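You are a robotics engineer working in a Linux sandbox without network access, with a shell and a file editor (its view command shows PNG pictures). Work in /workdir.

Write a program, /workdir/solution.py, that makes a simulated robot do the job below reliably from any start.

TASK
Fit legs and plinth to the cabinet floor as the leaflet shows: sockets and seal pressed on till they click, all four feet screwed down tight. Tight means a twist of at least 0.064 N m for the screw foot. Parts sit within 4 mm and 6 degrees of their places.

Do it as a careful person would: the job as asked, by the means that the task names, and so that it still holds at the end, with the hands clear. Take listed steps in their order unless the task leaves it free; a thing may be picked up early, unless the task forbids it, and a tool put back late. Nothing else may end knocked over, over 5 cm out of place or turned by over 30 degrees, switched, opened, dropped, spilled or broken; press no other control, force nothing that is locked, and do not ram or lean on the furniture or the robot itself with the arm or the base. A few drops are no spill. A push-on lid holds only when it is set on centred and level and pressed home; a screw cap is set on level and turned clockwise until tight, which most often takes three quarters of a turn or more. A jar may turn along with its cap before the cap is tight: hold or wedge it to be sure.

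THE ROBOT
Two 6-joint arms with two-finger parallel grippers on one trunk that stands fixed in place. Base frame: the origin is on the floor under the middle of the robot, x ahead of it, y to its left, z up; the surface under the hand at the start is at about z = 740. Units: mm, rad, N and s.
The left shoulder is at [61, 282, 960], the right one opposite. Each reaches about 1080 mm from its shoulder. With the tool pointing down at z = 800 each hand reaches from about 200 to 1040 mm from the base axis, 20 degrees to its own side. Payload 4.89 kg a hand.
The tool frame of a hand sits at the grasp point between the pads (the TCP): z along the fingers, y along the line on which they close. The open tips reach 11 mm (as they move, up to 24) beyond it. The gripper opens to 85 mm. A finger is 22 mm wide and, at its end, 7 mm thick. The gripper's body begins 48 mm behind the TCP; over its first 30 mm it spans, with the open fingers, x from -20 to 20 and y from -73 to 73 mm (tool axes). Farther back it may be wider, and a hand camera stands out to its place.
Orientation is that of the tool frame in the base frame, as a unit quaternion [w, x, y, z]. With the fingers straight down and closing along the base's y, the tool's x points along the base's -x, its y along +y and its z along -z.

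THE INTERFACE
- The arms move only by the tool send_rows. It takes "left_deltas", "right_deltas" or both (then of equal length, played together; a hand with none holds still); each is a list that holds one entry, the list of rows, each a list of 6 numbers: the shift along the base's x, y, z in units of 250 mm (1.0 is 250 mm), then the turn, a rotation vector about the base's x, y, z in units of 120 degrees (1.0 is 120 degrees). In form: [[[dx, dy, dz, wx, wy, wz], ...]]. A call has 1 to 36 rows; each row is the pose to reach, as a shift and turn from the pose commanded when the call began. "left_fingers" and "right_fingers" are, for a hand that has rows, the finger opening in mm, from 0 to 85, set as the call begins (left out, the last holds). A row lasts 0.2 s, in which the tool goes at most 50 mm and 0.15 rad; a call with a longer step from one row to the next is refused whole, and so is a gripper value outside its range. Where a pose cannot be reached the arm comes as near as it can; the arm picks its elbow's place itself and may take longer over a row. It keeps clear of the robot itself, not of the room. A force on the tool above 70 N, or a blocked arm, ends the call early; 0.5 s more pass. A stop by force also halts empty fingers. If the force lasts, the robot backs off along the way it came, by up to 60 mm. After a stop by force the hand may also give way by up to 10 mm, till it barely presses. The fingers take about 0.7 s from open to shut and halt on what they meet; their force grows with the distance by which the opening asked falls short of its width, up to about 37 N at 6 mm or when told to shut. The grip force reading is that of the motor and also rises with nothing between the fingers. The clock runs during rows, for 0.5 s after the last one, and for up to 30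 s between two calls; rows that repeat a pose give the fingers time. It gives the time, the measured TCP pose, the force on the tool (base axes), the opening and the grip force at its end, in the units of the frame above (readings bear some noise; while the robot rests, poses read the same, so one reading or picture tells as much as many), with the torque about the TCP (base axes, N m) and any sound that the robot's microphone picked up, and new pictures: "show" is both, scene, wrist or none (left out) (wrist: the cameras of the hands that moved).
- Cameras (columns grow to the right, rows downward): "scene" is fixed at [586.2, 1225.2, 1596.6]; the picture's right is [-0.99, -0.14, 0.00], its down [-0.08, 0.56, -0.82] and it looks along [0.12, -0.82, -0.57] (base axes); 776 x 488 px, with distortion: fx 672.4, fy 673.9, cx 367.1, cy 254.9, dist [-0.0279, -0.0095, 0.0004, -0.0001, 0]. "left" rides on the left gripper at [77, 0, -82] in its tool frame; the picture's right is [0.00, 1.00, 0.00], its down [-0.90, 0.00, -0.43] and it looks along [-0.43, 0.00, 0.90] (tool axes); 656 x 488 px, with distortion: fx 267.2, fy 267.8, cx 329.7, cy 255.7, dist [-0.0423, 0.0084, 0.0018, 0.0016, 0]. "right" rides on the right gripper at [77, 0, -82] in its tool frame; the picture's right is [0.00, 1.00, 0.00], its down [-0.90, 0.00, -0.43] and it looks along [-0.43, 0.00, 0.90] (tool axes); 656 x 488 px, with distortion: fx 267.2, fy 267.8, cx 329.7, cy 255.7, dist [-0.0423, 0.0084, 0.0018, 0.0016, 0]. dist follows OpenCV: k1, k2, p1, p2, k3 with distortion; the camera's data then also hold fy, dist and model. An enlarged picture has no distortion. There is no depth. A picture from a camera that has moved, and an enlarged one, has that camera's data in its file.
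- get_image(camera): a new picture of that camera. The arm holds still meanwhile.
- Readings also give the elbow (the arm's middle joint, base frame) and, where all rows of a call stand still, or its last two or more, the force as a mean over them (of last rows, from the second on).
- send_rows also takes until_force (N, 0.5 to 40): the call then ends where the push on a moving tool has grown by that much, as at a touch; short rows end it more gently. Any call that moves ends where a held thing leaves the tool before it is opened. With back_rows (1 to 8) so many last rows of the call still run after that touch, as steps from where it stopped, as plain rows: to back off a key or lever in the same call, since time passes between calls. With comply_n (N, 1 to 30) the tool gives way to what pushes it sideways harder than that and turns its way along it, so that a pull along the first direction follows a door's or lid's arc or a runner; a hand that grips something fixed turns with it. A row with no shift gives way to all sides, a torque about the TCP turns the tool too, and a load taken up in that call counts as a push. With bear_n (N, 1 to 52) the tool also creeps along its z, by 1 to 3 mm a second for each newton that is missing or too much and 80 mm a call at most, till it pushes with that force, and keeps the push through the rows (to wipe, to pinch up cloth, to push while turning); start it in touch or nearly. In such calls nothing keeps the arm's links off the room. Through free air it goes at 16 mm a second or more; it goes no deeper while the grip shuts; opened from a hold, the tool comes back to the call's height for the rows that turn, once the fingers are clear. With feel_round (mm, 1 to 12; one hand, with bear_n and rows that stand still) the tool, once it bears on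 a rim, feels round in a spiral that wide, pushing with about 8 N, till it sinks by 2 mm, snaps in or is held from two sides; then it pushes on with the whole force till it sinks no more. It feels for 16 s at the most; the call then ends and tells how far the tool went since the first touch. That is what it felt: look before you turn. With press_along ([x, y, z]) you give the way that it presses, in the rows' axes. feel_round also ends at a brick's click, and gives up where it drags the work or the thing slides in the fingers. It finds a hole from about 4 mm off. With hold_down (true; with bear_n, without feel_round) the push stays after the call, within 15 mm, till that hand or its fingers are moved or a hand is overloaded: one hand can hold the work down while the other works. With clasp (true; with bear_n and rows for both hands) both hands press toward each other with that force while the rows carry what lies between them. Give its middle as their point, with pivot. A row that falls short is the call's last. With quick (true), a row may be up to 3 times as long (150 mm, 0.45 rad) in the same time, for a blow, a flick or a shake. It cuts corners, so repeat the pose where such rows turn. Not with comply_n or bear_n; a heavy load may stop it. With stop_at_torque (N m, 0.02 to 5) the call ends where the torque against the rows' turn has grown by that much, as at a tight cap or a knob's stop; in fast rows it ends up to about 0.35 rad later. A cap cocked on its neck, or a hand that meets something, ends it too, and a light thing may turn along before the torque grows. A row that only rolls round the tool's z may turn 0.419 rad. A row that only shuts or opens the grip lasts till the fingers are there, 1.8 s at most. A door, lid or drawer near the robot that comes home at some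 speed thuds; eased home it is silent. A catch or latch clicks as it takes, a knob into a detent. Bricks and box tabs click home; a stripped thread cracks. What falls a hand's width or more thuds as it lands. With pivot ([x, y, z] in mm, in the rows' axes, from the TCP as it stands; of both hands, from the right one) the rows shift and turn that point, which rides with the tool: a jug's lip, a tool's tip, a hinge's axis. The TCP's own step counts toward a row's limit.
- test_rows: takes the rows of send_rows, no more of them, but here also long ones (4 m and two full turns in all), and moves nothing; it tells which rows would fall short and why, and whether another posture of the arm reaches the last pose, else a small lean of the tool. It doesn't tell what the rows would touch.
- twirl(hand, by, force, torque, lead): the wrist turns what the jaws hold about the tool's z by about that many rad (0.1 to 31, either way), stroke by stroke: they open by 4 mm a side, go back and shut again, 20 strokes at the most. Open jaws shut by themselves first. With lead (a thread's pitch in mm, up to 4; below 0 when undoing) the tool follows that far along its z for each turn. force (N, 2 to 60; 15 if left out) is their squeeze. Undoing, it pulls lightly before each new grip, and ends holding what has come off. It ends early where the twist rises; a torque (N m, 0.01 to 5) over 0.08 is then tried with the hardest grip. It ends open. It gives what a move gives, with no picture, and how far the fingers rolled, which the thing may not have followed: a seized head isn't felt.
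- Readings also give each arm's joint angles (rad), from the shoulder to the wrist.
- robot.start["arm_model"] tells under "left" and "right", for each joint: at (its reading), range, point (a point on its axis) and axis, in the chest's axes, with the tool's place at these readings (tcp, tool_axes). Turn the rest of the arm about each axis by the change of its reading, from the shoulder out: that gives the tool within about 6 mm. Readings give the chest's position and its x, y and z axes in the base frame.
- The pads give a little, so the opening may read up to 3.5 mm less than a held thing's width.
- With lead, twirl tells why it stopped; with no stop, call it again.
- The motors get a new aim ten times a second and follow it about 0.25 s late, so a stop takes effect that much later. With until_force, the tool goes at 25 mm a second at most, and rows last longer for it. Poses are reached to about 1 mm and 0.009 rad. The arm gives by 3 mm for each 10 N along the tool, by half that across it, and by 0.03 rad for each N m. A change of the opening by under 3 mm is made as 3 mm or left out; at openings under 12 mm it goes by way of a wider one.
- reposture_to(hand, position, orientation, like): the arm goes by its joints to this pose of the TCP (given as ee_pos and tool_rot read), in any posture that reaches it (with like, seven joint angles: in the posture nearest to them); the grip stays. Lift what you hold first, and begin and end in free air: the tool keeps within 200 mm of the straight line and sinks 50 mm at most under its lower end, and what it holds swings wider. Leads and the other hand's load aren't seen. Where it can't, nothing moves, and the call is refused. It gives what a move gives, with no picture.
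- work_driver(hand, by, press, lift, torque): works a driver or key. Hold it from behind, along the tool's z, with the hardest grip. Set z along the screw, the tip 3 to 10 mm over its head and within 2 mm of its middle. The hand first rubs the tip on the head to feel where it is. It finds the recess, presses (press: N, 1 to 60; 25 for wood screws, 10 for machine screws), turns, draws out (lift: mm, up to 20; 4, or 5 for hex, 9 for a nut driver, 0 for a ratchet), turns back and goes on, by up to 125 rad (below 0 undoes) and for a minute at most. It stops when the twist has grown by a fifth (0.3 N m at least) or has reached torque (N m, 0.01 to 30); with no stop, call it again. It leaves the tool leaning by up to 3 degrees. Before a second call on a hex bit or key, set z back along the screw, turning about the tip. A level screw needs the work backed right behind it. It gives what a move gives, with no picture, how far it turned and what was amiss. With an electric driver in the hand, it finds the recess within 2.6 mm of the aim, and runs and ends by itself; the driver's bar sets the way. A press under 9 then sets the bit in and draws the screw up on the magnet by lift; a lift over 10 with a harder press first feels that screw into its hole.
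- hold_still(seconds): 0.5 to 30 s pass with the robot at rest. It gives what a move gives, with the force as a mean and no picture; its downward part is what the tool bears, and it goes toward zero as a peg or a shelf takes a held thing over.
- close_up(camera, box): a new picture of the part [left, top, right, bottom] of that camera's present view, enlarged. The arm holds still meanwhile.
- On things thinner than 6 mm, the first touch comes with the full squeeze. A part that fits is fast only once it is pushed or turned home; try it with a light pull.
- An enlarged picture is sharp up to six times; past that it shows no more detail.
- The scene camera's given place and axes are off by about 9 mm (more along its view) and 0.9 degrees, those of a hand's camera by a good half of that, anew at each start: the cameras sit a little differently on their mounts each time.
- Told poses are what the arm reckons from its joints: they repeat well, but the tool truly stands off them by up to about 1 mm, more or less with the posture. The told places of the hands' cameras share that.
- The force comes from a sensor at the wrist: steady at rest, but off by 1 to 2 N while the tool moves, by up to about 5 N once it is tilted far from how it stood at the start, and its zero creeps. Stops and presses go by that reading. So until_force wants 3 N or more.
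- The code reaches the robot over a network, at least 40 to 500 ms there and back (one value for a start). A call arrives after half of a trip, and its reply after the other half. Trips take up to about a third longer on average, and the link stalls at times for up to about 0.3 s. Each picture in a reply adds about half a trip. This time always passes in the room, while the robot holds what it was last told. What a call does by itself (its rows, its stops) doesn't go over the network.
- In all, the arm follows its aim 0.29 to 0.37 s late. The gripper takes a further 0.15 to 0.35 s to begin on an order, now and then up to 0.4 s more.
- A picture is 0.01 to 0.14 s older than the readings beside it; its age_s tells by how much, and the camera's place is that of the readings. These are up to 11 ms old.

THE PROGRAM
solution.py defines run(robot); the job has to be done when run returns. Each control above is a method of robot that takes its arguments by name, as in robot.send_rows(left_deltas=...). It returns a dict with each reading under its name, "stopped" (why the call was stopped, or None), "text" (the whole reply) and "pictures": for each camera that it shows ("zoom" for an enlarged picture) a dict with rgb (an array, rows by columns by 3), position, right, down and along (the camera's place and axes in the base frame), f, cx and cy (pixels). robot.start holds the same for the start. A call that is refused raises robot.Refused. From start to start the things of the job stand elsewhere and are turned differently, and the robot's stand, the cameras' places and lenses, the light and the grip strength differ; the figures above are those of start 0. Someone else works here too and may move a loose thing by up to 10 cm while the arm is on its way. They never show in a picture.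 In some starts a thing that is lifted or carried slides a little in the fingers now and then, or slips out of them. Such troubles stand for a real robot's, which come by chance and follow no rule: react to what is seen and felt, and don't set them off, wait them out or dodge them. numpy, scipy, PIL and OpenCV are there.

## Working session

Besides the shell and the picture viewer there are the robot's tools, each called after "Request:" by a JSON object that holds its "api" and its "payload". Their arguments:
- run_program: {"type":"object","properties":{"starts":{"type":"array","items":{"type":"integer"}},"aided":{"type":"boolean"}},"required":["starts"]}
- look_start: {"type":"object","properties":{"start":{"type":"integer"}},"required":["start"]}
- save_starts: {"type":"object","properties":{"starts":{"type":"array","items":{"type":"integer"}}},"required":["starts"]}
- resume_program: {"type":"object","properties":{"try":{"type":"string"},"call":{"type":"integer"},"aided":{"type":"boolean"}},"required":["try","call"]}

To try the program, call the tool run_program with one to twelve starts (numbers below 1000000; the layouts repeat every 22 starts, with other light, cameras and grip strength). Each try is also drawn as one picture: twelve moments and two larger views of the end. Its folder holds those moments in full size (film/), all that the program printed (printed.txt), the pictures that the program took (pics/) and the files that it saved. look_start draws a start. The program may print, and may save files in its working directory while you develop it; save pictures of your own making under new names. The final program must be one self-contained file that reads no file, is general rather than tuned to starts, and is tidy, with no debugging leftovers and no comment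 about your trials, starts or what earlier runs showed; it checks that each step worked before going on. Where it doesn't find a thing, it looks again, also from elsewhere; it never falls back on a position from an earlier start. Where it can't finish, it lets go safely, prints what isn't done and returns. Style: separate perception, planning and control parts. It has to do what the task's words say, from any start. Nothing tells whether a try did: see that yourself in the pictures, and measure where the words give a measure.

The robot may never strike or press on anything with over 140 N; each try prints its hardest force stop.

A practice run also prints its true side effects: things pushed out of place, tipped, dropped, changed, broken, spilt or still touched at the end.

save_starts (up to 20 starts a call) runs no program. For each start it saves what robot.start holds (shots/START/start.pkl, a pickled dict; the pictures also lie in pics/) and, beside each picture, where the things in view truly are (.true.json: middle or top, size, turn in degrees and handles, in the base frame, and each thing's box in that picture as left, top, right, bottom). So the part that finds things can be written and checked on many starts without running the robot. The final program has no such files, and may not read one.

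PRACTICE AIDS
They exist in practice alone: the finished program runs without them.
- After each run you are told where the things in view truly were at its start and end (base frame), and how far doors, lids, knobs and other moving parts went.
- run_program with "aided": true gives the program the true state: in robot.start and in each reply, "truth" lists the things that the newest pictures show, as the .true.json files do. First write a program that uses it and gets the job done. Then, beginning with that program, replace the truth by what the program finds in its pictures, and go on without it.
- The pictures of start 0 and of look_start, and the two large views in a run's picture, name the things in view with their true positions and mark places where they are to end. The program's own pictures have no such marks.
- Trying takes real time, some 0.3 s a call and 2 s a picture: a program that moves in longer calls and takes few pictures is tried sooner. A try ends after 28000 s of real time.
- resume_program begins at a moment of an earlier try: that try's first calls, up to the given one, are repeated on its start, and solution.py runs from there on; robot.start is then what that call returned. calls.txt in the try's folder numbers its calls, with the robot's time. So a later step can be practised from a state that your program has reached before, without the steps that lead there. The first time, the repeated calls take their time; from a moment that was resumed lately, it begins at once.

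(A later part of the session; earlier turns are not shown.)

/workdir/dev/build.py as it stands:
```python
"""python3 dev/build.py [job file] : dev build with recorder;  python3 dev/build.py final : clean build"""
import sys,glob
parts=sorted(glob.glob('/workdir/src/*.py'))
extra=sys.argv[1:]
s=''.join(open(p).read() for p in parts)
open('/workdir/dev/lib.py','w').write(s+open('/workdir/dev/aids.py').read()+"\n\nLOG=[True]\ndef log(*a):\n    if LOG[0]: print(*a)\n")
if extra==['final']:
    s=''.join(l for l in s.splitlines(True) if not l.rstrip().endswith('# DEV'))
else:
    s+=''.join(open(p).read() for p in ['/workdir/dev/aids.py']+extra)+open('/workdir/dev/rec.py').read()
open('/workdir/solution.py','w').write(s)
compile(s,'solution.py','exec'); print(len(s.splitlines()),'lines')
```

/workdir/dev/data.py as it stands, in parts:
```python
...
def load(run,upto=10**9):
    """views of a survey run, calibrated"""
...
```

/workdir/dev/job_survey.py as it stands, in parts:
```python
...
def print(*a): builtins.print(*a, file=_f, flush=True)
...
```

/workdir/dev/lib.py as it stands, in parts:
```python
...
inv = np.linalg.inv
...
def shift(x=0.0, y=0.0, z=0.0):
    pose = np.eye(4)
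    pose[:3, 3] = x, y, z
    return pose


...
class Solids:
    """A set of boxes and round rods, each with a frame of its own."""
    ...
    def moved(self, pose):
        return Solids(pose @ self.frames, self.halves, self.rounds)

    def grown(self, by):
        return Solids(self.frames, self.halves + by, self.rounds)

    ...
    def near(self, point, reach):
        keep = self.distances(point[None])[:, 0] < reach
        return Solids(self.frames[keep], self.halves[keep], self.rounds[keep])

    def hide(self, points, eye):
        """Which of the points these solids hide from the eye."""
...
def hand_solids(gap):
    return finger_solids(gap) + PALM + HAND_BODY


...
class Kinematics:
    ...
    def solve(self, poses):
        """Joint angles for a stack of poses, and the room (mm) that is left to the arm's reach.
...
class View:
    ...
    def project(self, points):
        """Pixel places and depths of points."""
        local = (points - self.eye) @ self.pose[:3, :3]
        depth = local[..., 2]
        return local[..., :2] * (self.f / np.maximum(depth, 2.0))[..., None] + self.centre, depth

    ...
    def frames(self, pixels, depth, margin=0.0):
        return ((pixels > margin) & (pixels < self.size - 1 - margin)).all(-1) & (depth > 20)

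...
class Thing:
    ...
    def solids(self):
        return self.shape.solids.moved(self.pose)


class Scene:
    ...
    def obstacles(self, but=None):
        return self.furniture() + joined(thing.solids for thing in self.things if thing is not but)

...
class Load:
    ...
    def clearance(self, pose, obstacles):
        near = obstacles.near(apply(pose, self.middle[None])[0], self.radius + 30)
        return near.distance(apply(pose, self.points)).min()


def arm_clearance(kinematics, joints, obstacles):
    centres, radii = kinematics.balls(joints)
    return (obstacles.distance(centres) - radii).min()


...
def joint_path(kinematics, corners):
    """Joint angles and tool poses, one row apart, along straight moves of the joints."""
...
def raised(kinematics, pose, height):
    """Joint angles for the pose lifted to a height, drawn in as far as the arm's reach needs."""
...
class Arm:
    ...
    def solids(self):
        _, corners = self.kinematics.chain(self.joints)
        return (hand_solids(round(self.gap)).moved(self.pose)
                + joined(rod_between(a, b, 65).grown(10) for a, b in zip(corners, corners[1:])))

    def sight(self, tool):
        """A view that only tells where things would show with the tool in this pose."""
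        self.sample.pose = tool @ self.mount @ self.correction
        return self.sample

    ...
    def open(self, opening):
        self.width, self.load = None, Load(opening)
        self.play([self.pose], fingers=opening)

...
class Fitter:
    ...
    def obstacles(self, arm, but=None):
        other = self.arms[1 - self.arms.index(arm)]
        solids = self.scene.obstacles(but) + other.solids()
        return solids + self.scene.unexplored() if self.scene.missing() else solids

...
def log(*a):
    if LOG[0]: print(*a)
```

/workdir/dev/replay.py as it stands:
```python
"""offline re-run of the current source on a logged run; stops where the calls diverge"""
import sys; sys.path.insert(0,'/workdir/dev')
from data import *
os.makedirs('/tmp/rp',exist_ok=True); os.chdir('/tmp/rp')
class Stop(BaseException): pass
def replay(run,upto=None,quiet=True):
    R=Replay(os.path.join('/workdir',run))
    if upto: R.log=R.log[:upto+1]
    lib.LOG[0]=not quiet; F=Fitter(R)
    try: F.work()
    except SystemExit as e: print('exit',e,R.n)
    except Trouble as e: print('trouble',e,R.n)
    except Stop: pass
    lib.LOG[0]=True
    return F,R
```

```bash
cd /workdir && cut -c1-170 runs/014_start24/dev.txt | head -170
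```

```text
calibrated right 5 [0.32 0.69 0.34] [795.71 169.09 768.94]
calibrated left 5 [  0.94   3.1  -14.33] [794.9  169.09 769.15]
   watch 
  found plinth board [ 795.3 -234.8  812.2] lean 0 q 0.67
  found plinth seal [ 794.9 -185.8  765.1] lean 1 q 0.79
  found plinth clip [978.2 -74.6 755.7] lean 25 q 0.65
  found plinth clip [682.4 390.8 764.1] lean 0 q 0.67
  found leg socket [758.4 555.1 773.2] lean 1 q 0.67
  found leg socket [780.2 461.1 772.9] lean 4 q 0.63
  found leg tube [1030.   537.3  755.1] lean 90 q 0.64
  found leg socket [670.2 469.3 773.5] lean 0 q 0.64
  found leg socket [646.3 587.  772.5] lean 6 q 0.59
  found leg tube [858.2 352.8 801.2] lean 0 q 0.66
  found leg tube [1023.6  410.3  754.9] lean 90 q 0.52
  found screw foot [ 853.2 -123.1  767.7] lean 1 q 0.69
  found screw foot [784.9 -38.7 767.9] lean 1 q 0.62
  found screw foot [ 654.8 -122.4  768.1] lean 1 q 0.62
  found screw foot [653.8 -36.4 767.9] lean 1 q 0.60
  found leg tube [916.2 364.9 801.3] lean 0 q 0.65
leg socket 0 [78 s]: left from [670. 469. 773.] tilt 0 cost 0.0 
   watch clip84/155 cket62/164 cket71/214 cket76/214
  pre-grasp q 0.80/214 d[ 0.2  0.3 -0.2] r[ 0.2  0.4 -0.1]
  at grasp [ 0.3 -0.2 -0.7]
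  gripped 43.9 [-0.11 -0.55  0.34]
  lifted 43.9 [-0.1 -0.5 -0.3]
  in hand q 0.81/186 d[-0.4 -0.4 -0.1] r[-0.  -0.3  0. ]
  host q 0.00/0 d[0. 0. 0.] r[0. 0. 0.]
    ! ["stopped in row 5 (left hand): the force on the tool changed by as much as was asked; the commanded pose now lies on the row's line"]
  touch h 7.8 [-0.1  0. ] [ 0.8  0.3 -2.6]
    ! ['heard: snap']
  press h -0.3 [-0.1 -0.2] [-10.9   5.   37. ]
  relaxed h -0.3 [-0.6  0.3] [ 2.4 -0.2  0.5]
  inspect q 0.80/214 d[-0.5 -0.8  0.3] r[-0.3  0.2 -0. ]
  off seat d[-1.1 -0.4 -0. ] r[-0.   0.1 -0.2]
leg socket 1 [138 s]: left from [758. 555. 773.] tilt 0 cost 0.1 
   watch clip84/127 cket68/231 cket78/205 cket72/224 tube63/129
  pre-grasp q 0.77/231 d[-0.2  0.3  0.4] r[0.1 0.3 0.1]
  at grasp [-0.6 -0.6  0.3]
  gripped 43.7 [-0.2  -0.37  0.62]
  lifted 43.7 [-0.2 -0.7 -0.5]
  in hand q 0.76/197 d[ 0.  -0.5  0.4] r[-0.  -0.3  0.1]
  host q 0.00/0 d[0. 0. 0.] r[0. 0. 0.]
    ! ["stopped in row 6 (left hand): the force on the tool changed by as much as was asked; the commanded pose now lies on the row's line"]
  touch h 7.2 [-0.4  0.2] [ 0.1 -0.4 -2.5]
    ! ['heard: snap']
  press h -0.7 [-0.1 -0.1] [-14.5   0.7  37.1]
  relaxed h -1.0 [-1.6  0.3] [ 2.  -0.5  0.6]
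  inspect q 0.73/231 d[-0.3  0.2  1.3] r[-0.3  0.4 -0.1]
  off seat d[-1.9  0.4  0.3] r[-0.5  0.3 -0. ]
leg socket 2 [182 s]: left from [646. 587. 773.] tilt 0 cost 0.0 
   watch clip86/159 cket81/224 cket68/231 tube73/192
  pre-grasp q 0.79/231 d[-0.3  0.6  0.2] r[ 0.6  0.9 -0. ]
  at grasp [ 0.3 -0.4 -0.4]
  gripped 43.7 [-0.47 -0.21  0.93]
  lifted 43.7 [-0.6 -0.1 -0.4]
  in hand q 0.87/199 d[-0.7 -0.4 -0.2] r[-0.5 -0.2 -0.1]
  host q 0.00/0 d[0. 0. 0.] r[0. 0. 0.]
    ! ["stopped in row 6 (left hand): the force on the tool changed by as much as was asked; the commanded pose now lies on the row's line"]
  touch h 7.5 [-0.8  0. ] [ 0.7 -0.8 -0.5]
    ! ['heard: snap']
  press h -0.1 [-0.5 -0.5] [-12.2   3.4  38.7]
  relaxed h -0.1 [-1.  -0.1] [ 1.6 -1.   0. ]
  inspect q 0.81/229 d[-0.2  0.4  0.3] r[0.7 0.6 0.2]
  off seat d[-1.1  0.3  0.2] r[0.5 0.2 0.2]
leg socket 3 [221 s]: left from [780. 461. 773.] tilt 0 cost 0.0 
   watch clip78/154 cket73/232 tube69/161 tube65/107
  pre-grasp q 0.79/232 d[-0.2  0.6  0.2] r[0.8 0.6 0.6]
  at grasp [0.2 0.2 0.3]
  gripped 43.7 [-0.1  -0.52  0.63]
  lifted 43.7 [-0.1 -0.2 -0.4]
  in hand q 0.84/197 d[-0.8 -0.4  0.3] r[-0.6 -0.6 -0.2]
  host q 0.00/0 d[0. 0. 0.] r[0. 0. 0.]
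    ! ["stopped in row 5 (left hand): the force on the tool changed by as much as was asked; the commanded pose now lies on the row's line"]
  touch h 10.5 [0.  0.2] [ 0.4  0.8 -0. ]
    ! ['heard: snap']
  press h -1.3 [-0.3  0.1] [-11.3   1.4  38.1]
  relaxed h -0.7 [-0.8  0.4] [ 2.2 -1.1 -0.1]
  inspect q 0.80/232 d[-0.6  0.7  1. ] r[0.4 0.3 0. ]
  off seat d[-1.2  1.1  0.3] r[ 0.3 -0.3  0.1]
leg tube 0 [258 s]: left from [916. 365. 801.] tilt 0 cost 0.0 
   watch tube70/42 tube62/195 tube63/173
  pre-grasp q 0.73/173 d[-0.   0.7  0.3] r[ 0.   0.  -0.4]
  at grasp [ 0.1 -0.5 -0.3]
  gripped 31.9 [-0.76 -0.81  0.65]
  lifted 31.9 [ 0.  -0.5 -0.2]
  in hand q 0.70/160 d[-0.2 -0.7  0. ] r[-0.2  0.   0.8]
  host q 0.72/190 d[0.4 1.6 0. ] r[0.  0.  0.3]
    ! ["stopped in row 5 (left hand): the force on the tool changed by as much as was asked; the commanded pose now lies on the row's line"]
  touch h 19.9 [ 0.3 -0.4] [-0.5  0.3  0.3]
    ! ['stopped in row 5 (left hand): it sank and bears again, or is held from two sides; the commanded pose is now the measured one']
  felt h 0.5 [0.9 1.2] [-0.9  0.8  6.8]
  relaxed h 2.4 [0.8 1. ] [ 0.2 -0.1 -0.4]
  inspect q 0.90/126 d[-0.7 -0.6 -1.5] r[ 1.  -0.1  0.3]
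  off seat d[-0.7  1.3  0.9] r[-0.1  0.2  0.1]
leg tube 1 [302 s]: left from [858. 353. 801.] tilt 0 cost 0.0 
   watch tube71/173
  pre-grasp q 0.79/173 d[0.2 0.8 0.3] r[ 0.2 -0.1  0.1]
  at grasp [ 0.1 -0.5  0.5]
  gripped 31.9 [-0.17 -0.78  0.89]
  lifted 31.9 [-0.6 -0.3 -0.3]
  in hand q 0.71/156 d[-0.1 -0.9  0. ] r[-0.  -0.2 -0.8]
  host q 0.70/192 d[ 1.   0.6 -0.1] r[ 0.  -0.   0.1]
    ! ["stopped in row 11 (left hand): the force on the tool changed by as much as was asked; the commanded pose now lies on the row's lin"]
  touch h 0.2 [-0.2 -0.1] [-0.7  0.2  1.2]
  relaxed h 0.2 [-0.2 -0.1] [-0.7  0.2  1.2]
  inspect q 0.88/124 d[-0.   0.2  0.2] r[-0.   0.3  0.3]
  off seat d[-1.   1.2  0.6] r[0.1 0.1 0. ]
leg tube 2 [333 s]: left from [1030.  537.  755.] tilt 120 cost 13.3 rest
   watch tube75/227 tube75/231
  pre-grasp q 0.78/228 d[-0.   0.8  0.1] r[ 0.6 -0.5 -0. ]
  at grasp [-0.5 -0.6  0. ]
  gripped 31.9 [-1.29  0.25  1.91]
  lifted 31.9 [-1.1  0.8  0.7]
  in hand q 0.72/225 d[-0.5 -0.5  0.4] r[ 0.1 -0.7  0.3]
    ! ["stopped in row 4 (left hand): the force on the tool changed by as much as was asked; the commanded pose now lies on the row's line"]
  inspect q 0.78/231 d[-0.   0.2 -1.4] r[ 0.6 -1.2  0.2]
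leg tube 2 [368 s]: left from [676. 669. 755.] tilt 50 cost 5.1 
   watch tube71/190
  pre-grasp q 0.72/189 d[0.1 0.1 0.2] r[0.2 1.  0.1]
  at grasp [0.7 0.1 0.5]
  gripped 31.9 [-0.54 -0.38  0.  ]
  lifted 31.9 [-0.1 -0.2 -0.9]
  in hand q 0.77/157 d[ 1.  -0.7 -0.7] r[-0.8  0.7 -0.2]
  host q 0.82/157 d[ 0.   0.6 -0.2] r[-0.  -0.  -0.1]
    ! ["stopped in row 11 (left hand): the force on the tool changed by as much as was asked; the commanded pose now lies on the row's lin"]
  touch h 0.3 [-0.2 -0. ] [-0.8  0.1  0.3]
  relaxed h 0.3 [-0.2 -0. ] [-0.8  0.1  0.3]
  inspect q 0.84/123 d[-1.2 -0.  -0.4] r[-0.4  2.1 -0. ]
  off seat d[-2.3  0.6 -0.1] r[-0.3  2.   0. ]
leg tube 3 [404 s]: left from [1024.  410.  755.] tilt 105 cost 13.9 rest
   watch tube68/236
  pre-grasp q 0.66/236 d[0.3 0.5 0.2] r[ 0.  -0.2  0. ]
  at grasp [ 0.4 -0.9  0.3]
  gripped 31.9 [-0.48 -0.22  1.33]
  lifted 31.9 [-0.3 -0.7 -0.3]
  in hand q 0.75/230 d[ 0.2 -0.6  0.6] r[ 0.7 -1.3  0.7]
    ! ["stopped in row 4 (left hand): the force on the tool changed by as much as was asked; the commanded pose now lies on the row's line"]
  inspect q 0.73/237 d[-0.  -0.4 -0.8] r[ 0.8 -0.7  0.3]
leg tube 3 [439 s]: left from [676. 669. 755.] tilt 60 cost 6.0 
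   watch tube72/182
  pre-grasp q 0.70/183 d[0.5 0.2 0.3] r[0.  0.1 0. ]
  at grasp [ 0.1 -0.4  0.1]
  gripped 31.9 [ 0.15 -0.06  0.3 ]
  lifted 31.9 [-0.2 -0.5 -0.7]
  in hand q 0.76/167 d[ 0.7 -0.5 -0.5] r[0.  0.2 0.1]
  host q 0.80/158 d[-0.2  0.1 -0. ] r[-0.   0.  -0.2]
    ! ["stopped in row 11 (left hand): the force on the tool changed by as much as was asked; the commanded pose now lies on the row's lin"]
  touch h 0.4 [ 0.2 -0.3] [-0.7 -0.1  0.2]
  relaxed h 0.4 [ 0.2 -0.3] [-0.7 -0.1  0.2]
  inspect q 0.88/88 d[-1.1  0.1 -2.7] r[-0.1 -0.4 -0. ]
  off seat d[-2.3  0.9 -2. ] r[ 0.  -0.6  0.1]
plinth clip 0 [472 s]: left from [682. 391. 764.] tilt 0 cost 3.6 
   watch clip80/175
  pre-grasp q 0.86/175 d[-0.   0.2 -0.5] r[-0.4 -0.1  0.1]
  at grasp [-0.2 -0.5  0.4]
  gripped 42.0 [0.1  0.07 0.7 ]
  lifted 42.0 [-0.2 -0.3  0.6]
  in hand q 0.86/156 d[-0.5 -0.6  0.1] r[-0.  -0.2 -1. ]
  host q 0.88/85 d[ 0.5 -0.4  0. ] r[-0.2 -0.3  0. ]
  touch h -1.8 [-0.   0.3] [ 0.6  0.2 -0.8]
  relaxed h -1.8 [-0.   0.3] [ 0.6  0.2 -0.8]
  inspect q 0.93/111 d[-0.3  0.   0.3] r[-0.3  0.1 -0.6]
  off seat d[ -0.3   0.  -13.7] r[-0.3  0.1 -0.6]
plinth clip 1 [40 s]: right from [978. -75. 756.] tilt 50 cost 12.4 rest
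   watch clip72/170 foot70/68
  pre-grasp q 0.89/172 d[0.9 0.8 1. ] r[-0.3 -2.  -0.3]
  at grasp [-0.4  0.5 -0. ]
  gripped 42.0 [-0.02 -0.56  1.14]
  lifted 42.0 [-0.9 -0.1 -0.1]
  in hand q 0.90/119 d[ 0.6  0.2 -0.6] r[ 0.4 -0.5  0.7]
```

View /workdir/start0/pics/000_scene.png

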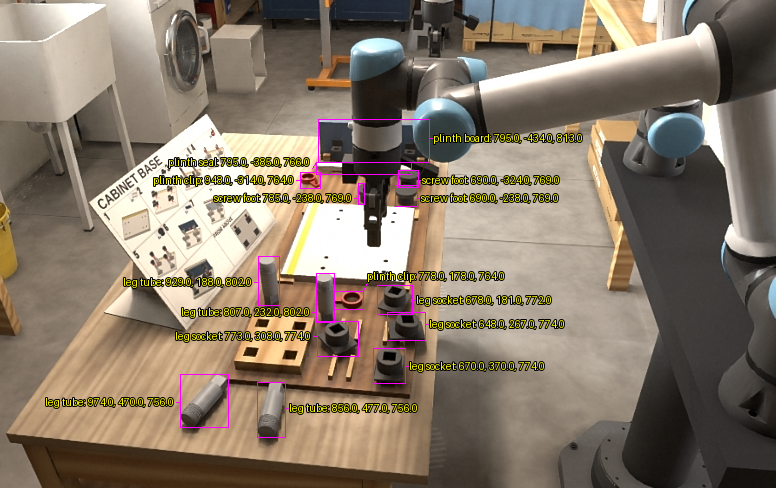

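```bash
cd /workdir && python3 dev/build.py && cat dev/dbg7.py && cd dev && cat > dbg8.py <<'E'
from replay import *
import lib
orig=lib.plan_lookout
def dbg(arm,transfer,marks,obstacles):
    shape,end=transfer.thing.shape,transfer.end
    hover=shift(z=end.rise)@end.pose@transfer.grasp
    hiders=hand_solids(transfer.width+4)+shape.solids.grown(3).moved(inv(transfer.grasp))
    fixed=obstacles.near(marks.mean(0),250).grown(-1.5)
    print('marks',marks.mean(0),len(marks),'hover',hover[:3,3],'eye',arm.sight(hover).eye)
    for z in (0,20,40):
        print('z',z)
        for x in range(-60,61,20):
            row=[]
            for y in range(-60,61,20):
                tool=shift(x,y,z)@hover; v=arm.sight(tool)
                row.append('%3.0f/%3.0f/%3.0f'%(100*v.frames(*v.project(marks),20).mean(),100*hiders.moved(tool).hide(marks,v.eye).mean(),100*fixed.hide(marks,v.eye).mean()))
            print(x,' '.join(row))
    t=orig(arm,transfer,marks,obstacles); print('chosen',t[:3,3]-hover[:3,3])
    raise Stop
lib.plan_lookout=dbg
F,R=replay('runs/014_start24')
E
time python3 dbg8.py
```

```text
1897 lines
from replay import *
old=Scene.refit
def refit(self,thing,views,slack,reaches=(3,1.5,1)):
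    if thing.shape is FLOOR:
        others=self.obstacles(thing).near(thing.centre, thing.shape.radius + 150).grown(-1)
        v=views[0]; P=apply(thing.pose,FLOOR.edges[:,:3]); P=P[v.frames(*v.project(P),4)]
        for f,h,r in others:
            n=Solids([f],[h],[r]).hide(P,v.eye).sum()
            if n: print(n,len(P),f[:3,3],h,r)
        print(fit_edges(FLOOR,thing.pose,views,Solids(),reaches,slack).pose[:3,3]-thing.pose[:3,3])
        raise Stop
    return old(self,thing,views,slack,reaches)
Scene.refit=refit
replay('runs/014_start24')
marks [839.72  69.01 769.15] 22 hover [840.04  68.85 822.72] eye [760.82  69.72 916.56]
z 0
-60 100/100/  0 100/100/  0 100/100/  0 100/100/  0 100/100/  0 100/100/  0 100/100/  0
-40 100/100/  0 100/100/  0 100/100/  0 100/100/  0 100/100/  0 100/100/  0 100/100/  0
-20 100/100/  0 100/100/  0 100/100/  0 100/100/  0 100/100/  0 100/100/  0 100/100/  0
0 100/100/  0 100/100/  0 100/100/  0 100/100/  0 100/100/  0 100/100/  0 100/100/  0
20 100/100/  0 100/100/  0 100/100/  0 100/100/  0 100/100/  0 100/100/  0 100/100/  0
40 100/100/  0 100/100/  0 100/100/  0 100/100/  0 100/100/  0 100/100/  0 100/100/  0
60 100/100/  0 100/100/  0 100/100/  0 100/100/  0 100/100/  0 100/100/  0 100/100/  0
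z 20
-60 100/100/  0 100/100/  0 100/100/  0 100/100/  0 100/100/  0 100/100/  0 100/100/  0
-40 100/100/  0 100/100/  0 100/100/  0 100/100/  0 100/100/  0 100/100/  0 100/100/  0
-20 100/100/  0 100/100/  0 100/100/  0 100/100/  0 100/100/  0 100/100/  0 100/100/  0
0 100/100/  0 100/100/  0 100/100/  0 100/100/  0 100/100/  0 100/100/  0 100/100/  0
20 100/100/  0 100/100/  0 100/100/  0 100/100/  0 100/100/  0 100/100/  0 100/100/  0
40 100/100/  0 100/100/  0 100/100/  0 100/100/  0 100/100/  0 100/100/  0 100/100/  0
60 100/100/  0 100/100/  0 100/100/  0 100/100/  0 100/100/  0 100/100/  0 100/100/  0
z 40
-60 100/100/  0 100/100/  0 100/100/  0 100/100/  0 100/100/  0 100/100/  0 100/100/  0
-40 100/100/  0 100/100/  0 100/100/  0 100/100/  0 100/100/  0 100/100/  0 100/100/  0
-20 100/100/  0 100/100/  0 100/100/  0 100/100/  0 100/100/  0 100/100/  0 100/100/  0
0 100/100/  0 100/100/  0 100/100/  0 100/100/  0 100/100/  0 100/100/  0 100/100/  0
20 100/100/  0 100/100/  0 100/100/  0 100/100/  0 100/100/  0 100/100/  0 100/100/  0
40 100/100/  0 100/100/  0 100/100/  0 100/100/  0 100/100/  0 100/100/  0 100/100/  0
60 100/100/  0 100/100/  0 100/100/  0 100/100/  0 100/100/  0 100/100/  0 100/100/  0
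chosen [0. 0. 0.]
real	0m21.796s
user	0m26.502s
sys	0m0.766s
```

```bash
cd /workdir && for r in 008 009 010 011; do echo "== $r"; ls runs/${r}_start0 | head -12 | tr '\n' ' '; echo; tail -n 42 runs/${r}_start0/printed.txt | cut -c1-220; done
```

```text
== 008
calls.txt film film.png pics printed.txt solution.py 
== 009
calls.txt film film.png pics printed.txt solution.py 
 2.5 [780.3, 0.2, 899.8] F [0.7, 0.1, 0.5] M [-0.02, 0.11, 0.01] gap 0.0 29.6 | None []
 4.4 [780.6, -0.1, 798.2] F [0.6, 0.2, 0.7] M [-0.01, 0.09, 0.0] gap 0.0 30.2 | None []
STOP stopped in row 6 (left hand): the force on the tool changed by as much as was asked; the commanded pose now lies on the row's line, as far along as the tool got
touch 0 6.5 [781.0, -0.1, 794.0] F [0.1, 0.1, 1.5] M [-0.01, -0.01, 0.02] gap 0.0 27.1 | stopped in row 6 (left hand): the force on the tool changed by as much as was asked; the commanded pose now lies on the row's line,
 8.1 [779.5, -0.3, 899.7] F [0.2, 0.0, -0.2] M [0.02, 0.04, -0.01] gap 44.1 0.0 | None []
 10.0 [780.3, -0.7, 798.1] F [0.2, 0.0, 0.5] M [0.02, 0.03, 0.01] gap 44.1 0.0 | None []
STOP stopped in row 7 (left hand): the force on the tool changed by as much as was asked; the commanded pose now lies on the row's line, as far along as the tool got
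touch 44 12.1 [780.3, -0.8, 792.0] F [0.5, 0.3, 1.7] M [-0.03, 0.09, 0.02] gap 44.1 0.0 | stopped in row 7 (left hand): the force on the tool changed by as much as was asked; the commanded pose now lies on the row's line
 14.4 [780.2, 0.5, 900.0] F [0.2, -0.2, 0.0] M [0.05, 0.03, -0.02] gap 84.7 0.0 | None []
 16.3 [780.0, 0.1, 797.8] F [0.6, 0.4, 0.8] M [-0.05, 0.08, 0.01] gap 84.7 0.1 | None []
STOP stopped in row 15 (left hand): the force on the tool changed by as much as was asked; the commanded pose now lies on the row's line, as far along as the tool got
touch 85 20.2 [780.6, -0.2, 781.1] F [0.5, 0.1, 2.1] M [-0.04, 0.05, 0.01] gap 84.7 0.5 | stopped in row 15 (left hand): the force on the tool changed by as much as was asked; the commanded pose now lies on the row's lin
 21.9 [780.1, -0.2, 930.2] F [0.7, 0.0, 0.2] M [0.01, 0.1, -0.03] gap 84.7 0.1 | None []
 24.7 [669.6, 369.6, 930.2] F [0.5, 0.0, 0.2] M [0.02, 0.03, 0.0] gap 70.7 0.1 | None []
 26.8 [670.0, 369.7, 792.6] F [0.4, 0.6, 0.7] M [-0.09, 0.05, 0.01] gap 70.7 0.0 | None []
grip 29.6 [670.0, 369.6, 792.7] F [0.0, 0.9, 0.7] M [-0.13, 0.0, 0.01] gap 44.1 37.1 | None []
 31.3 [670.0, 369.5, 930.3] F [0.6, 0.2, -0.1] M [-0.02, 0.09, -0.02] gap 44.1 36.4 | None []
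 34.3 [709.7, 69.6, 929.9] F [-0.1, -0.2, 0.3] M [0.04, 0.0, 0.0] gap 44.1 36.4 | None []
 36.2 [710.0, 70.1, 814.8] F [0.3, 0.2, 0.5] M [-0.01, 0.03, 0.01] gap 44.1 36.9 | None []
STOP stopped in row 12 (left hand): the force on the tool changed by as much as was asked; the commanded pose now lies on the row's line, as far along as the tool got
touch 39.7 [709.9, 69.7, 806.9] F [0.6, -0.1, 1.3] M [-0.01, 0.07, 0.01] gap 44.1 36.4 | stopped in row 12 (left hand): the force on the tool changed by as much as was asked; the commanded pose now lies on the row's line
bear10 41.7 [710.0, 69.9, 806.2] F [-1.4, 1.3, 9.3] M [-0.04, 0.2, 0.0] gap 44.1 36.2 | None []
bear20 43.6 [710.0, 69.7, 803.8] F [-4.4, 2.4, 19.1] M [0.03, 0.24, 0.0] gap 44.1 37.1 | None []
bear30 45.6 [710.0, 69.5, 802.3] F [-7.5, 3.9, 30.2] M [0.08, 0.32, 0.02] gap 44.1 36.5 | None []
bear45 47.6 [710.3, 69.5, 798.3] F [-11.2, 4.9, 43.3] M [0.17, 0.24, 0.04] gap 44.1 36.8 | None ['heard: snap']
    [([710.0, 69.0, 780.0], -90.0, 0), ([648.0, 267.0, 774.0], -167.0, 6), ([773.0, 308.0, 774.0], 131.0, 0), ([678.0, 181.0, 772.0], 71.0, 0)]
 50.9 [710.3, 69.5, 798.2] F [0.0, -0.2, 0.8] M [0.04, -0.02, 0.0] gap 70.3 0.1 | None []
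 52.7 [710.4, 69.5, 939.0] F [0.5, 0.0, 0.0] M [0.01, 0.08, -0.02] gap 70.3 0.1 | None []
    [([710.0, 69.0, 780.0], -90.0, 0), ([648.0, 267.0, 774.0], -167.0, 6), ([773.0, 308.0, 774.0], 131.0, 0), ([678.0, 181.0, 772.0], 71.0, 0)]
 55.0 [929.5, 188.3, 898.4] F [-0.2, 0.3, 0.1] M [-0.04, -0.04, -0.01] gap 70.3 0.1 | None []
 56.8 [929.2, 187.7, 828.9] F [-0.1, 0.3, 0.9] M [-0.04, -0.01, 0.01] gap 70.3 0.1 | None []
grip 59.8 [929.2, 187.7, 829.0] F [0.2, -0.2, 0.7] M [0.02, 0.02, 0.0] gap 31.8 36.8 | None []
 61.3 [900.2, 187.5, 938.8] F [0.5, 0.0, -0.1] M [0.02, 0.09, -0.01] gap 31.8 36.5 | None []
 63.8 [710.3, 69.8, 938.4] F [0.8, -0.1, -0.1] M [0.04, 0.11, 0.0] gap 31.8 37.0 | None []
 65.5 [710.6, 69.5, 880.5] F [0.3, 0.0, 0.4] M [0.0, 0.05, 0.0] gap 31.8 36.8 | None []
STOP stopped in row 31 (left hand): the force on the tool changed by as much as was asked; the commanded pose now lies on the row's line, as far along as the tool got
touch 72.6 [710.7, 69.4, 855.0] F [0.3, 0.2, 1.0] M [-0.05, 0.05, 0.01] gap 31.8 36.9 | stopped in row 31 (left hand): the force on the tool changed by as much as was asked; the commanded pose now lies on the row's line,
bear10 90.1 [709.3, 69.9, 855.0] F [1.6, -0.9, 10.6] M [-0.21, -0.12, -0.11] gap 31.8 37.1 | None ['the left tool went since the first touch: [-1.1, 0.5, 0.0]']
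    [([856.0, 477.0, 756.0], -177.0, 90), ([974.0, 470.0, 756.0], 163.0, 90), ([807.0, 232.0, 802.0], -71.0, 0), ([708.0, 70.0, 828.0], 1.0, 1)]
 93.2 [709.3, 70.0, 855.0] F [0.2, 0.3, 0.6] M [-0.03, 0.03, 0.0] gap 70.3 0.1 | None []
 95.0 [709.2, 70.6, 985.0] F [0.4, -0.2, -0.3] M [0.03, 0.08, -0.02] gap 70.3 0.1 | None []
    [([856.0, 477.0, 756.0], -177.0, 90), ([974.0, 470.0, 756.0], 163.0, 90), ([807.0, 232.0, 802.0], -71.0, 0), ([708.0, 70.0, 828.0], 1.0, 0)]
== 010
calls.txt film film.png pics printed.txt solution.py 
at 99.0 [765.9, 177.3, 778.6] F [-0.1, 0.1, 0.9] M [-0.01, -0.03, 0.01] gap 60.5 0.2 | None []
grip 101.3 [765.9, 177.3, 778.7] F [0.0, -0.2, 0.7] M [0.04, 0.0, 0.03] gap 42.0 36.4 | None []
over 106.2 [708.9, 69.1, 910.5] F [-0.2, 0.3, 0.6] M [-0.03, -0.02, 0.01] gap 42.0 36.6 | None []
STOP stopped in row 29 (left hand): the force on the tool changed by as much as was asked; the commanded pose now lies on the row's line, as far along as the tool got
down 113.0 [709.4, 69.4, 832.0] F [0.3, -0.3, 0.1] M [0.07, 0.04, 0.02] gap 42.0 36.7 | stopped in row 29 (left hand): the force on the tool changed by as much as was asked; the commanded pose now lies on the row's line,
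open 115.5 [709.5, 69.4, 832.4] F [0.3, -0.1, 1.2] M [0.01, 0.04, 0.02] gap 59.8 0.0 | None []
    [([721.0, 70.0, 812.0], -91.0, 0), ([948.0, -314.0, 764.0], 45.0, 0)]
at 123.6 [690.5, -239.1, 787.9] F [-0.1, 0.0, 0.1] M [0.0, -0.01, 0.01] gap 75.2 0.0 | None []
grip 126.0 [690.5, -239.1, 788.3] F [0.2, 0.1, 0.3] M [-0.02, 0.03, 0.01] gap 53.5 36.7 | None []
over 131.8 [708.4, 69.3, 921.8] F [0.1, -0.1, 0.1] M [0.03, 0.01, 0.0] gap 53.5 37.0 | None []
STOP stopped in row 25 (right hand): the force on the tool changed by as much as was asked; the commanded pose now lies on the row's line, as far along as the tool got
down 137.7 [708.5, 69.7, 901.2] F [0.2, 0.3, 0.5] M [0.04, -0.02, 0.01] gap 53.5 36.7 | stopped in row 25 (right hand): the force on the tool changed by as much as was asked; the commanded pose now lies on the row's line
    [([708.0, 69.0, 882.0], -90.0, 0), ([690.0, -324.0, 769.0], -90.0, 0), ([785.0, -238.0, 769.0], -90.0, 0), ([765.0, -324.0, 769.0], 165.0, 0)]
twirl 168.5 [709.0, 69.8, 898.7] F [-0.3, -0.1, 0.0] M [0.02, -0.04, -0.01] gap 66.1 0.1 | None ['fingers rolled: 6.301', 'strokes: 4']
    [([708.0, 70.0, 879.0], -90.0, 0), ([690.0, -324.0, 769.0], -90.0, 0), ([785.0, -238.0, 769.0], -90.0, 0)]
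twirl 200.6 [707.6, 70.9, 897.4] F [-0.2, 0.2, -0.3] M [-0.02, -0.02, 0.0] gap 66.1 0.1 | None ['fingers rolled: 6.301', 'strokes: 4']
    [([708.0, 70.0, 876.0], -90.0, 0), ([690.0, -324.0, 769.0], -90.0, 0), ([785.0, -238.0, 769.0], -90.0, 0)]
twirl 240.6 [707.9, 69.9, 896.2] F [-0.2, 0.1, -0.2] M [-0.03, -0.01, 0.0] gap 66.5 0.0 | the twist at the wrist rose to the torque asked for ['fingers rolled: 5.603', 'strokes: 5', 'stopped: the twist at the wrist rose 
    [([708.0, 70.0, 873.0], -92.0, 0), ([690.0, -324.0, 769.0], -90.0, 0), ([785.0, -238.0, 769.0], -90.0, 0)]
Traceback (most recent call last):
  File "solution.py", line 70, in run
    sync(Rr,r); r=g(Rr,[708,70,980],show='both'); truth(r,'foot'); truth(r,'clip'); truth(r,'tube')
    ~~~~^^^^^^
  File "solution.py", line 49, in sync
    A.p=np.array(r[A.side+'_ee_pos'],float); A.R=q2R(r[A.side+'_tool_rot'])
                 ~^^^^^^^^^^^^^^^^^^
KeyError: 'right_ee_pos'
== 011
calls.txt film film.png pics printed.txt solution.py 
```

```bash
cd /workdir && tail -n 60 runs/012_start0/printed.txt | cut -c1-240; sed -n '/^def run/,$p' runs/012_start0/solution.py | head -60; sed -n '/^def run/,$p' runs/010_start0/solution.py | head -60
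```

```text
floor [795. -25. 770.] 0.0
  at right (-20, 0, 0) -30.0 25 [ 0.6  0.7 -0.7] [0.5 4.2 1.1] 6.2
  at right (-20, 0, 0) 0.0 45 [-0.8 -0.8  0.8] [ 2.5 -2.9 -1.3] 8.9
  at right (-20, 0, 0) 0.0 10 [ 0.7  0.6 -0.1] [-0.  0.  2.] 11.7
  at right (-20, 0, 0) 50.0 30 [-0.6 -0.2 -0.2] [ 1.4 -0.9  2. ] 14.6
  at right (-20, 0, 0) 100.0 30 [ 0.4  0.1 -0.2] [-4.5  4.3 -5.6] 17.6
calibrated right [ 3.07 -0.06 -2.43] [ 6.8 -4.2  2.5] [795.5  -30.91 769.3 ] -0.05653236911275747
  at right (30, -300, 0) 90.0 38 [ 0.  -0.3  0.3] [ 1.3 -8.2  3.8] 21.3
  at right (30, -300, 0) 45.0 35 [-0.3  0.4  0.1] [ 6.4  2.6 -1.7] 24.1
  at right (30, -300, 0) 0.0 45 [ 0.1 -0.2 -0.2] [-5.  -1.   2.6] 27.0
  at right (-60, -300, 0) 0.0 0 [ 0.1  0.2 -0.3] [ 0.2 -0.3  2. ] 29.7
  skip right (140, -200.0, 0) 0.0 15 2.227389372298603
  at right (140, -400.0, 0) 0.0 15 [ 0.1 -0.3  0.2] [-1.7  3.2 -6.1] 32.4
  at right (30, -300, 0) -45.0 35 [-0.3  0.1  0.4] [ 1.5 -4.9  2.2] 35.4
  at right (30, -300, 0) -90.0 38 [ 0.1 -0.1 -0.4] [0.4 3.1 0.7] 38.2
  at left (-20, 0, 0) 30.0 25 [-0.3 -0.2 -0.3] [-0.8  4.2  0.8] 47.1
  at left (-20, 0, 0) -0.0 45 [-0.4  0.8  0.9] [ 0.6 -2.9 -1.9] 49.7
  at left (-20, 0, 0) -0.0 10 [ 0.8 -0.5 -0.7] [-2.  6.  6.] 52.5
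  at left (-20, 0, 0) -50.0 30 [-0.5  0.4  0.3] [-0.8 -3.4  0.3] 55.7
  at left (-20, 0, 0) -100.0 30 [-0.  -0.4 -0.2] [ 2.  -1.6 -5. ] 58.7
calibrated left [-3.37  1.57 -0.81] [8.5 1.4 2.3] [795.58 -30.54 769.85] 0.05802428779821407
  at left (30, 330, 0) -90.0 38 [0.3 0.1 0.3] [-5.7  0.3  1.4] 62.5
  at left (30, 330, 0) -45.0 35 [-0.2 -0.2  0.2] [-0.1  2.5  3.4] 65.2
  at left (30, 330, 0) -0.0 45 [ 0.1  0.5 -0.5] [-3.2  1.5 -3.1] 68.2
  at left (-60, 330, 0) -0.0 0 [ 0.2 -0.5  0.1] [-0.3 -0.3 -4. ] 70.9
  skip left (140, 230.0, 0) -0.0 15 -5.681194822701968
  at left (140, 430.0, 0) -0.0 15 [-0.5  0.7 -0. ] [2.  1.2 0.1] 73.5
  at left (30, 330, 0) 45.0 35 [ 0.2 -0.4 -0.1] [ 0.3 -2.5  4.9] 76.5
  at left (30, 330, 0) 90.0 38 [ 0.3 -0.3  0.2] [ 1.6  2.4 -3.8] 79.2
[dev] real 77 s (robot 76, cpu 2), sim 79 s, calls 50, pictures 27
def run(robot):
    arms = [Arm(robot, s) for s in ("left", "right")]
    views = [a.view(robot.start["pictures"][a.side]) for a in arms] + [View(robot.start["pictures"]["scene"])]
    floor = find_floor(views, 770.0)
    print("floor", floor[:3, 3], heading(floor))
    unknown = box(-205, 495, -600, 600, -90, 115) + box(200, 495, -600, 600, -90, 240)
    def park(a):
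        return shift(480, 520 * a.kinematics.sign, 1020) @ FINGERS_DOWN
    def other(a): return arms[1 - arms.index(a)]
    def obs(a): return unknown.moved(floor) + other(a).solids()
    def see(a, target, bearing, slant, dist):
        tool = vantage(a.mount, apply(floor, np.array([target], float))[0], bearing, slant, dist)
        j, room = a.kinematics.solve(tool)
        if room < 3 or a.load.clearance(tool, obs(a)) < 10 or arm_clearance(a.kinematics, j, obs(a)) < 5:
            print("  skip", a.side, target, bearing, slant, room); return None
        try:
            a.travel(tool, obs(a))
        except Trouble as e:
            print("  trouble", e, target, bearing, slant, a.reply["stopped"]); return None
        print("  at", a.side, target, bearing, slant, np.round(a.pose[:3, 3] - tool[:3, 3], 1), np.round(turn_between(tool, a.pose) * 1e3, 1), a.reply["clock"])
        return a.look()
    for a in arms[::-1]:
        o = other(a)
        o.travel(park(o), obs(o))
        s = a.kinematics.sign
        vs = [see(a, (-20, 0, 0), -s * b, t, d) for b, t, d in ((-30, 25, 330), (0, 45, 400), (0, 10, 300), (50, 30, 340), (100, 30, 340))]
        res = calibrate([v for v in vs if v], floor)
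        if res:
            a.correction, floor = res
            print("calibrated", a.side, a.correction[:3, 3].round(2), (turn_between(np.eye(4), a.correction) * 1e3).round(1), floor[:3, 3].round(2), heading(floor))
        else:
            print("calibration failed")
        y = 330 if s > 0 else -300
        for tgt, b, t, d in (((30, y, 0), 90, 38, 400), ((30, y, 0), 45, 35, 400), ((30, y, 0), 0, 45, 420), ((-60, y, 0), 0, 0, 330), ((140, y - 100 * s, 0), 0, 15, 330),
                             ((140, y + 100 * s, 0), 0, 15, 330), ((30, y, 0), -45, 35, 400), ((30, y, 0), -90, 38, 400)):
            see(a, tgt, -s * b, t, d)


import pickle as _pickle, time as _time, traceback as _traceback


class _Recorder:
    """Dev only: logs every call and reply (without pixels) for offline replay."""

    def __init__(self, robot):
        self._robot, self.start, self.Refused = robot, robot.start, robot.Refused
        self.log = [("start", {}, self._strip(robot.start))]
        self.real = 0.0

    @staticmethod
    def _strip(reply):
        out = dict(reply)
        out["pictures"] = {k: {a: b for a, b in v.items() if a != "rgb"}
                           for k, v in reply.get("pictures", {}).items()}
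        return out

    def __getattr__(self, name):
        def call(**kw):
            t = _time.time()
            try:
def run(robot):
    L=Arm(robot,'left'); Rr=Arm(robot,'right')
    def g(A,p,R=None,tag='',**k):
        O=np.array([0.5,-0.5,0]) if A is L else np.array([0.4,-0.9,0])
        r=A.go(np.array(p)+O,R,**k)
        if tag: brief(r,A.side,tag)
        return r
    g(L,[765,178,920],DOWN,fingers=60); g(L,[765,178,778],hold=2,tag='at'); g(L,[765,178,778],fingers=0,hold=3,tag='grip')
    g(L,[765,178,930]); g(L,[708,70,930]); r=g(L,[708,70,910],hold=2,show='wrist',tag='over')
    g(L,[708,70,824],step=3,until_force=5,tag='down',show='wrist')
    r=g(L,L.p-[.5,-.5,0],fingers=60,hold=3,tag='open',show='wrist'); truth(r,'clip')
    g(L,[708,70,950]); g(L,[700,350,1000])
    g(Rr,[690,-238,920],DOWN,fingers=75); g(Rr,[690,-238,788],hold=2,tag='at'); g(Rr,[690,-238,788],fingers=0,hold=3,tag='grip')
    g(Rr,[690,-238,950]); g(Rr,[708,70,950]); r=g(Rr,[708,70,922],hold=2,show='wrist',tag='over')
    r=g(Rr,[708,70,885],step=1,until_force=4,tag='down',show='wrist'); truth(r,'foot')
    for i in range(3):
        r=robot.twirl(hand='right',by=6.3,force=25,torque=0.1,lead=3); brief(r,'right','twirl')
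        r=robot.get_image(camera='right'); truth(r,'foot')
    sync(Rr,r); r=g(Rr,[708,70,980],show='both'); truth(r,'foot'); truth(r,'clip'); truth(r,'tube')
```

```bash
cd /workdir && tail -n 42 runs/014_start31/dev.txt | cut -c1-200; grep -n "found" runs/014_start31/dev.txt | head -16; grep -h "watch" runs/014_*/dev.txt | tr ' ' '\n' | grep / | sed 's/[a-z]*//' | awk -F/ '$2>60{print $1}' | sort -n | uniq -c | head -12 | tr '\n' ' '
```

```text
   watch clip84/157 cket71/211 cket71/212
  pre-grasp q 0.73/210 d[ 0.7  0.4 -0.2] r[ 0.1  0.4 -0.4]
  at grasp [ 0.  -0.2  0. ]
  gripped 44.0 [-0.93 -0.57  0.85]
  lifted 44.0 [-0.7 -0.9 -2. ]
  in hand q 0.72/186 d[-0.1 -0.5  0.7] r[-0.  -0.2 -0. ]
  host q 0.78/22 d[-1.   0.7  0. ] r[-0.  -0.  -0.6]
    ! ["stopped in row 6 (left hand): the force on the tool changed by as much as was asked; the commanded pose now lies on the row's line"]
  touch h 7.1 [ 0.4 -0. ] [ 0.1 -0.7 -1.7]
    ! ['heard: snap']
  press h -0.4 [ 0.4 -0.8] [-9.6  5.8 37.2]
  relaxed h -0.4 [ 0.1 -0.6] [-0.5  0.2  0.9]
  inspect q 0.71/214 d[-0.2 -0.2  0.1] r[ 0.3 -0.   0.2]
  off seat d[-2.3  0.8 -0.3] r[ 0.1  0.  -0.3]
leg socket 3 [233 s]: left from [663. 406. 760.] tilt 0 cost 0.2 
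   watch clip16/108 clip66/189 tube47/194 cket70/230
TROUBLE a plinth clip has moved
   watch oard69/1700 seal82/901 clip46/140 tube29/397 foot71/535 foot72/334 foot70/527 foot73/307 tube59/346 tube66/345
  found plinth clip [ 985.4 -320.2  764.3] lean 1 q 0.72
leg socket 3 [240 s]: left from [663. 406. 760.] tilt 0 cost 0.2 
   watch clip66/189 tube70/116 cket70/230 clip19/127
TROUBLE a plinth clip has moved
   watch oard68/1699 seal81/899 clip46/136 tube33/399 foot70/536 foot72/330 foot68/528 foot72/353 tube61/346 tube67/345
  found plinth clip [ 985.5 -320.1  764.4] lean 1 q 0.73
leg socket 3 [262 s]: left from [663. 406. 760.] tilt 0 cost 0.2 
   watch clip65/189 tube64/126 cket71/230 clip21/132
TROUBLE a plinth clip has moved
   watch oard69/1704 seal83/901 clip45/133 tube33/390 foot71/535 foot71/327 foot68/527 foot72/357 tube63/344 tube67/345
  found plinth clip [ 985.4 -320.4  764.5] lean 1 q 0.73
leg socket 3 [286 s]: left from [663. 406. 760.] tilt 0 cost 0.2 
   watch clip66/189 tube54/191 tube72/107 cket70/230 clip20/117
TROUBLE a plinth clip has moved
   watch oard68/1704 seal81/902 tube29/396 foot69/535 foot72/325 foot67/527 foot72/355 tube63/344 tube67/345
  found plinth clip [ 985.4 -320.2  764.3] lean 0 q 0.73
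leg socket 3 [310 s]: left from [663. 406. 760.] tilt 0 cost 0.2 
   watch clip67/189 tube69/119 cket70/230 clip24/138
TROUBLE a plinth clip has moved
   watch oard69/1686 seal81/901 clip46/136 tube28/392 foot70/535 foot72/331 foot68/528 foot72/357 tube63/344 tube68/345
  found plinth clip [ 985.6 -320.3  764.3] lean 1 q 0.73
leg socket 3 [334 s]: left from [663. 406. 760.] tilt 0 cost 0.2 
   watch clip67/189 tube71/116 cket69/230 clip22/118
TROUBLE a plinth clip has moved
4:  found plinth board [ 845.9 -433.5  813.3] lean 0 q 0.66
5:  found plinth seal [ 845.5 -384.6  766. ] lean 2 q 0.74
6:  found plinth clip [ 985.5 -319.5  764.2] lean 1 q 0.67
7:  found plinth clip [750.2 172.  763.4] lean 1 q 0.54
8:  found leg tube [827.5 480.6 754.4] lean 90 q 0.55
9:  found leg tube [997.6 486.5 754.8] lean 89 q 0.55
10:  found leg socket [816.2 260.5 772.4] lean 1 q 0.57
11:  found leg socket [764.  371.7 770.5] lean 25 q 0.54
12:  found leg socket [721.1 269.4 772.2] lean 0 q 0.51
13:  found screw foot [ 835.4 -323.4  768.9] lean 0 q 0.63
14:  found screw foot [ 741.3 -237.5  768.7] lean 0 q 0.57
15:  found screw foot [ 836.8 -252.2  768.5] lean 1 q 0.56
16:  found screw foot [ 741.  -323.5  768.8] lean 1 q 0.55
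17:  found leg tube [939.8 158.1 800.6] lean 0 q 0.50
18:  found leg tube [988.  227.4 800.7] lean 0 q 0.60
19:  found leg socket [663.4 406.2 759.5] lean 26 q 0.40
      1 16       1 19       1 20       1 21       1 22       1 24       1 28       2 29       2 33       1 45       3 46       1 47 
```

```bash
cd /workdir/dev && cat > dbg8.py <<'E'
from replay import *
import lib
orig=lib.plan_path
calls=[]
def dbg(k,start,goal,load,obs,berth=0.5):
    r=orig(k,start,goal,load,obs,berth)
    calls.append((k.sign,start,goal,load.points,obs.frames,obs.halves,obs.rounds,berth,r is not None))
    return r
lib.plan_path=dbg
F,R=replay('runs/014_start24')
pickle.dump((calls,R.log[0][2]),open('/workdir/dev/paths24.pkl','wb'))
s,start,goal,pts,fr,ha,ro,b,ok=calls[-1]
a=F.arms[1]; obs=Solids(fr,ha,ro)
print(len(calls),ok,a.pose[:3,3],goal[:3,3],arm_clearance(a.kinematics,start,obs),a.load.clearance(a.pose,obs),F.arms[0].pose[:3,3])
for rise in (0,100,280):
    vias=[raised(a.kinematics,p,1020+rise) for p in (a.pose,goal)]
    print(rise,[v is None for v in vias])
    if all(v is not None for v in vias):
        print(np.array([[a.load.clearance(p,obs),arm_clearance(a.kinematics,j,obs)] for j,p in joint_path(a.kinematics,[start,*vias,a.kinematics.solve(goal)[0]])]).T.round())
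E
time python3 dbg8.py
```

```text
trouble a plinth clip could not be fitted 286
83 False [635.7 353.6 810.9] [ 480. -520. 1020.] 54.20430161828796 10.625321351618915 [ 480.3  520.  1019.1]
0 [False, False]
[[  12.   11.   33.   70. 1000. 1000. 1000. 1000. 1000. 1000. 1000. 1000. 1000. 1000. 1000. 1000. 1000. 1000. 1000. 1000. 1000. 1000. 1000. 1000. 1000. 1000. 1000.
  1000. 1000. 1000. 1000. 1000. 1000. 1000.]
 [  54.   64.   88.  120.  156.  183.  183.  203.  215.  231.  244.  256.  260.  260.  263.  269.  277.  287.  298.  307.  308.  310.  313.  318.  325.  334.  344.
   356.  368.  381.  395.  400.  400.  400.]]
100 [False, False]
[[  12.   10.   28.   63. 1000. 1000. 1000. 1000. 1000. 1000. 1000. 1000. 1000. 1000. 1000. 1000. 1000. 1000. 1000. 1000. 1000. 1000. 1000. 1000. 1000. 1000. 1000.
  1000. 1000. 1000. 1000. 1000. 1000. 1000. 1000. 1000. 1000. 1000. 1000.]
 [  54.   61.   80.  107.  139.  174.  174.  169.  166.  166.  199.  232.  266.  300.  328.  340.  351.  361.  368.  376.  385.  396.  405.  406.  409.  411.  416.
   421.  426.  425.  422.  417.  411.  402.  391.  391.  394.  397.  400.]]
280 [False, False]
[[  12.    9.   30.   63.   97. 1000. 1000. 1000. 1000. 1000. 1000. 1000. 1000. 1000. 1000. 1000. 1000. 1000. 1000. 1000. 1000. 1000. 1000. 1000. 1000. 1000. 1000.
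  1000. 1000. 1000. 1000. 1000. 1000. 1000. 1000. 1000. 1000. 1000. 1000. 1000. 1000. 1000. 1000. 1000. 1000. 1000. 1000. 1000.]
 [  54.   55.   70.   95.  126.  160.  164.  161.  160.  162.  168.  180.  195.  213.  213.  246.  279.  300.  313.  326.  338.  350.  362.  373.  383.  392.  401.
   409.  416.  422.  427.  430.  433.  435.  435.  433.  430.  425.  418.  409.  409.  408.  406.  405.  404.  403.  402.  400.]]
real	0m53.205s
user	0m57.282s
sys	0m1.038s
```

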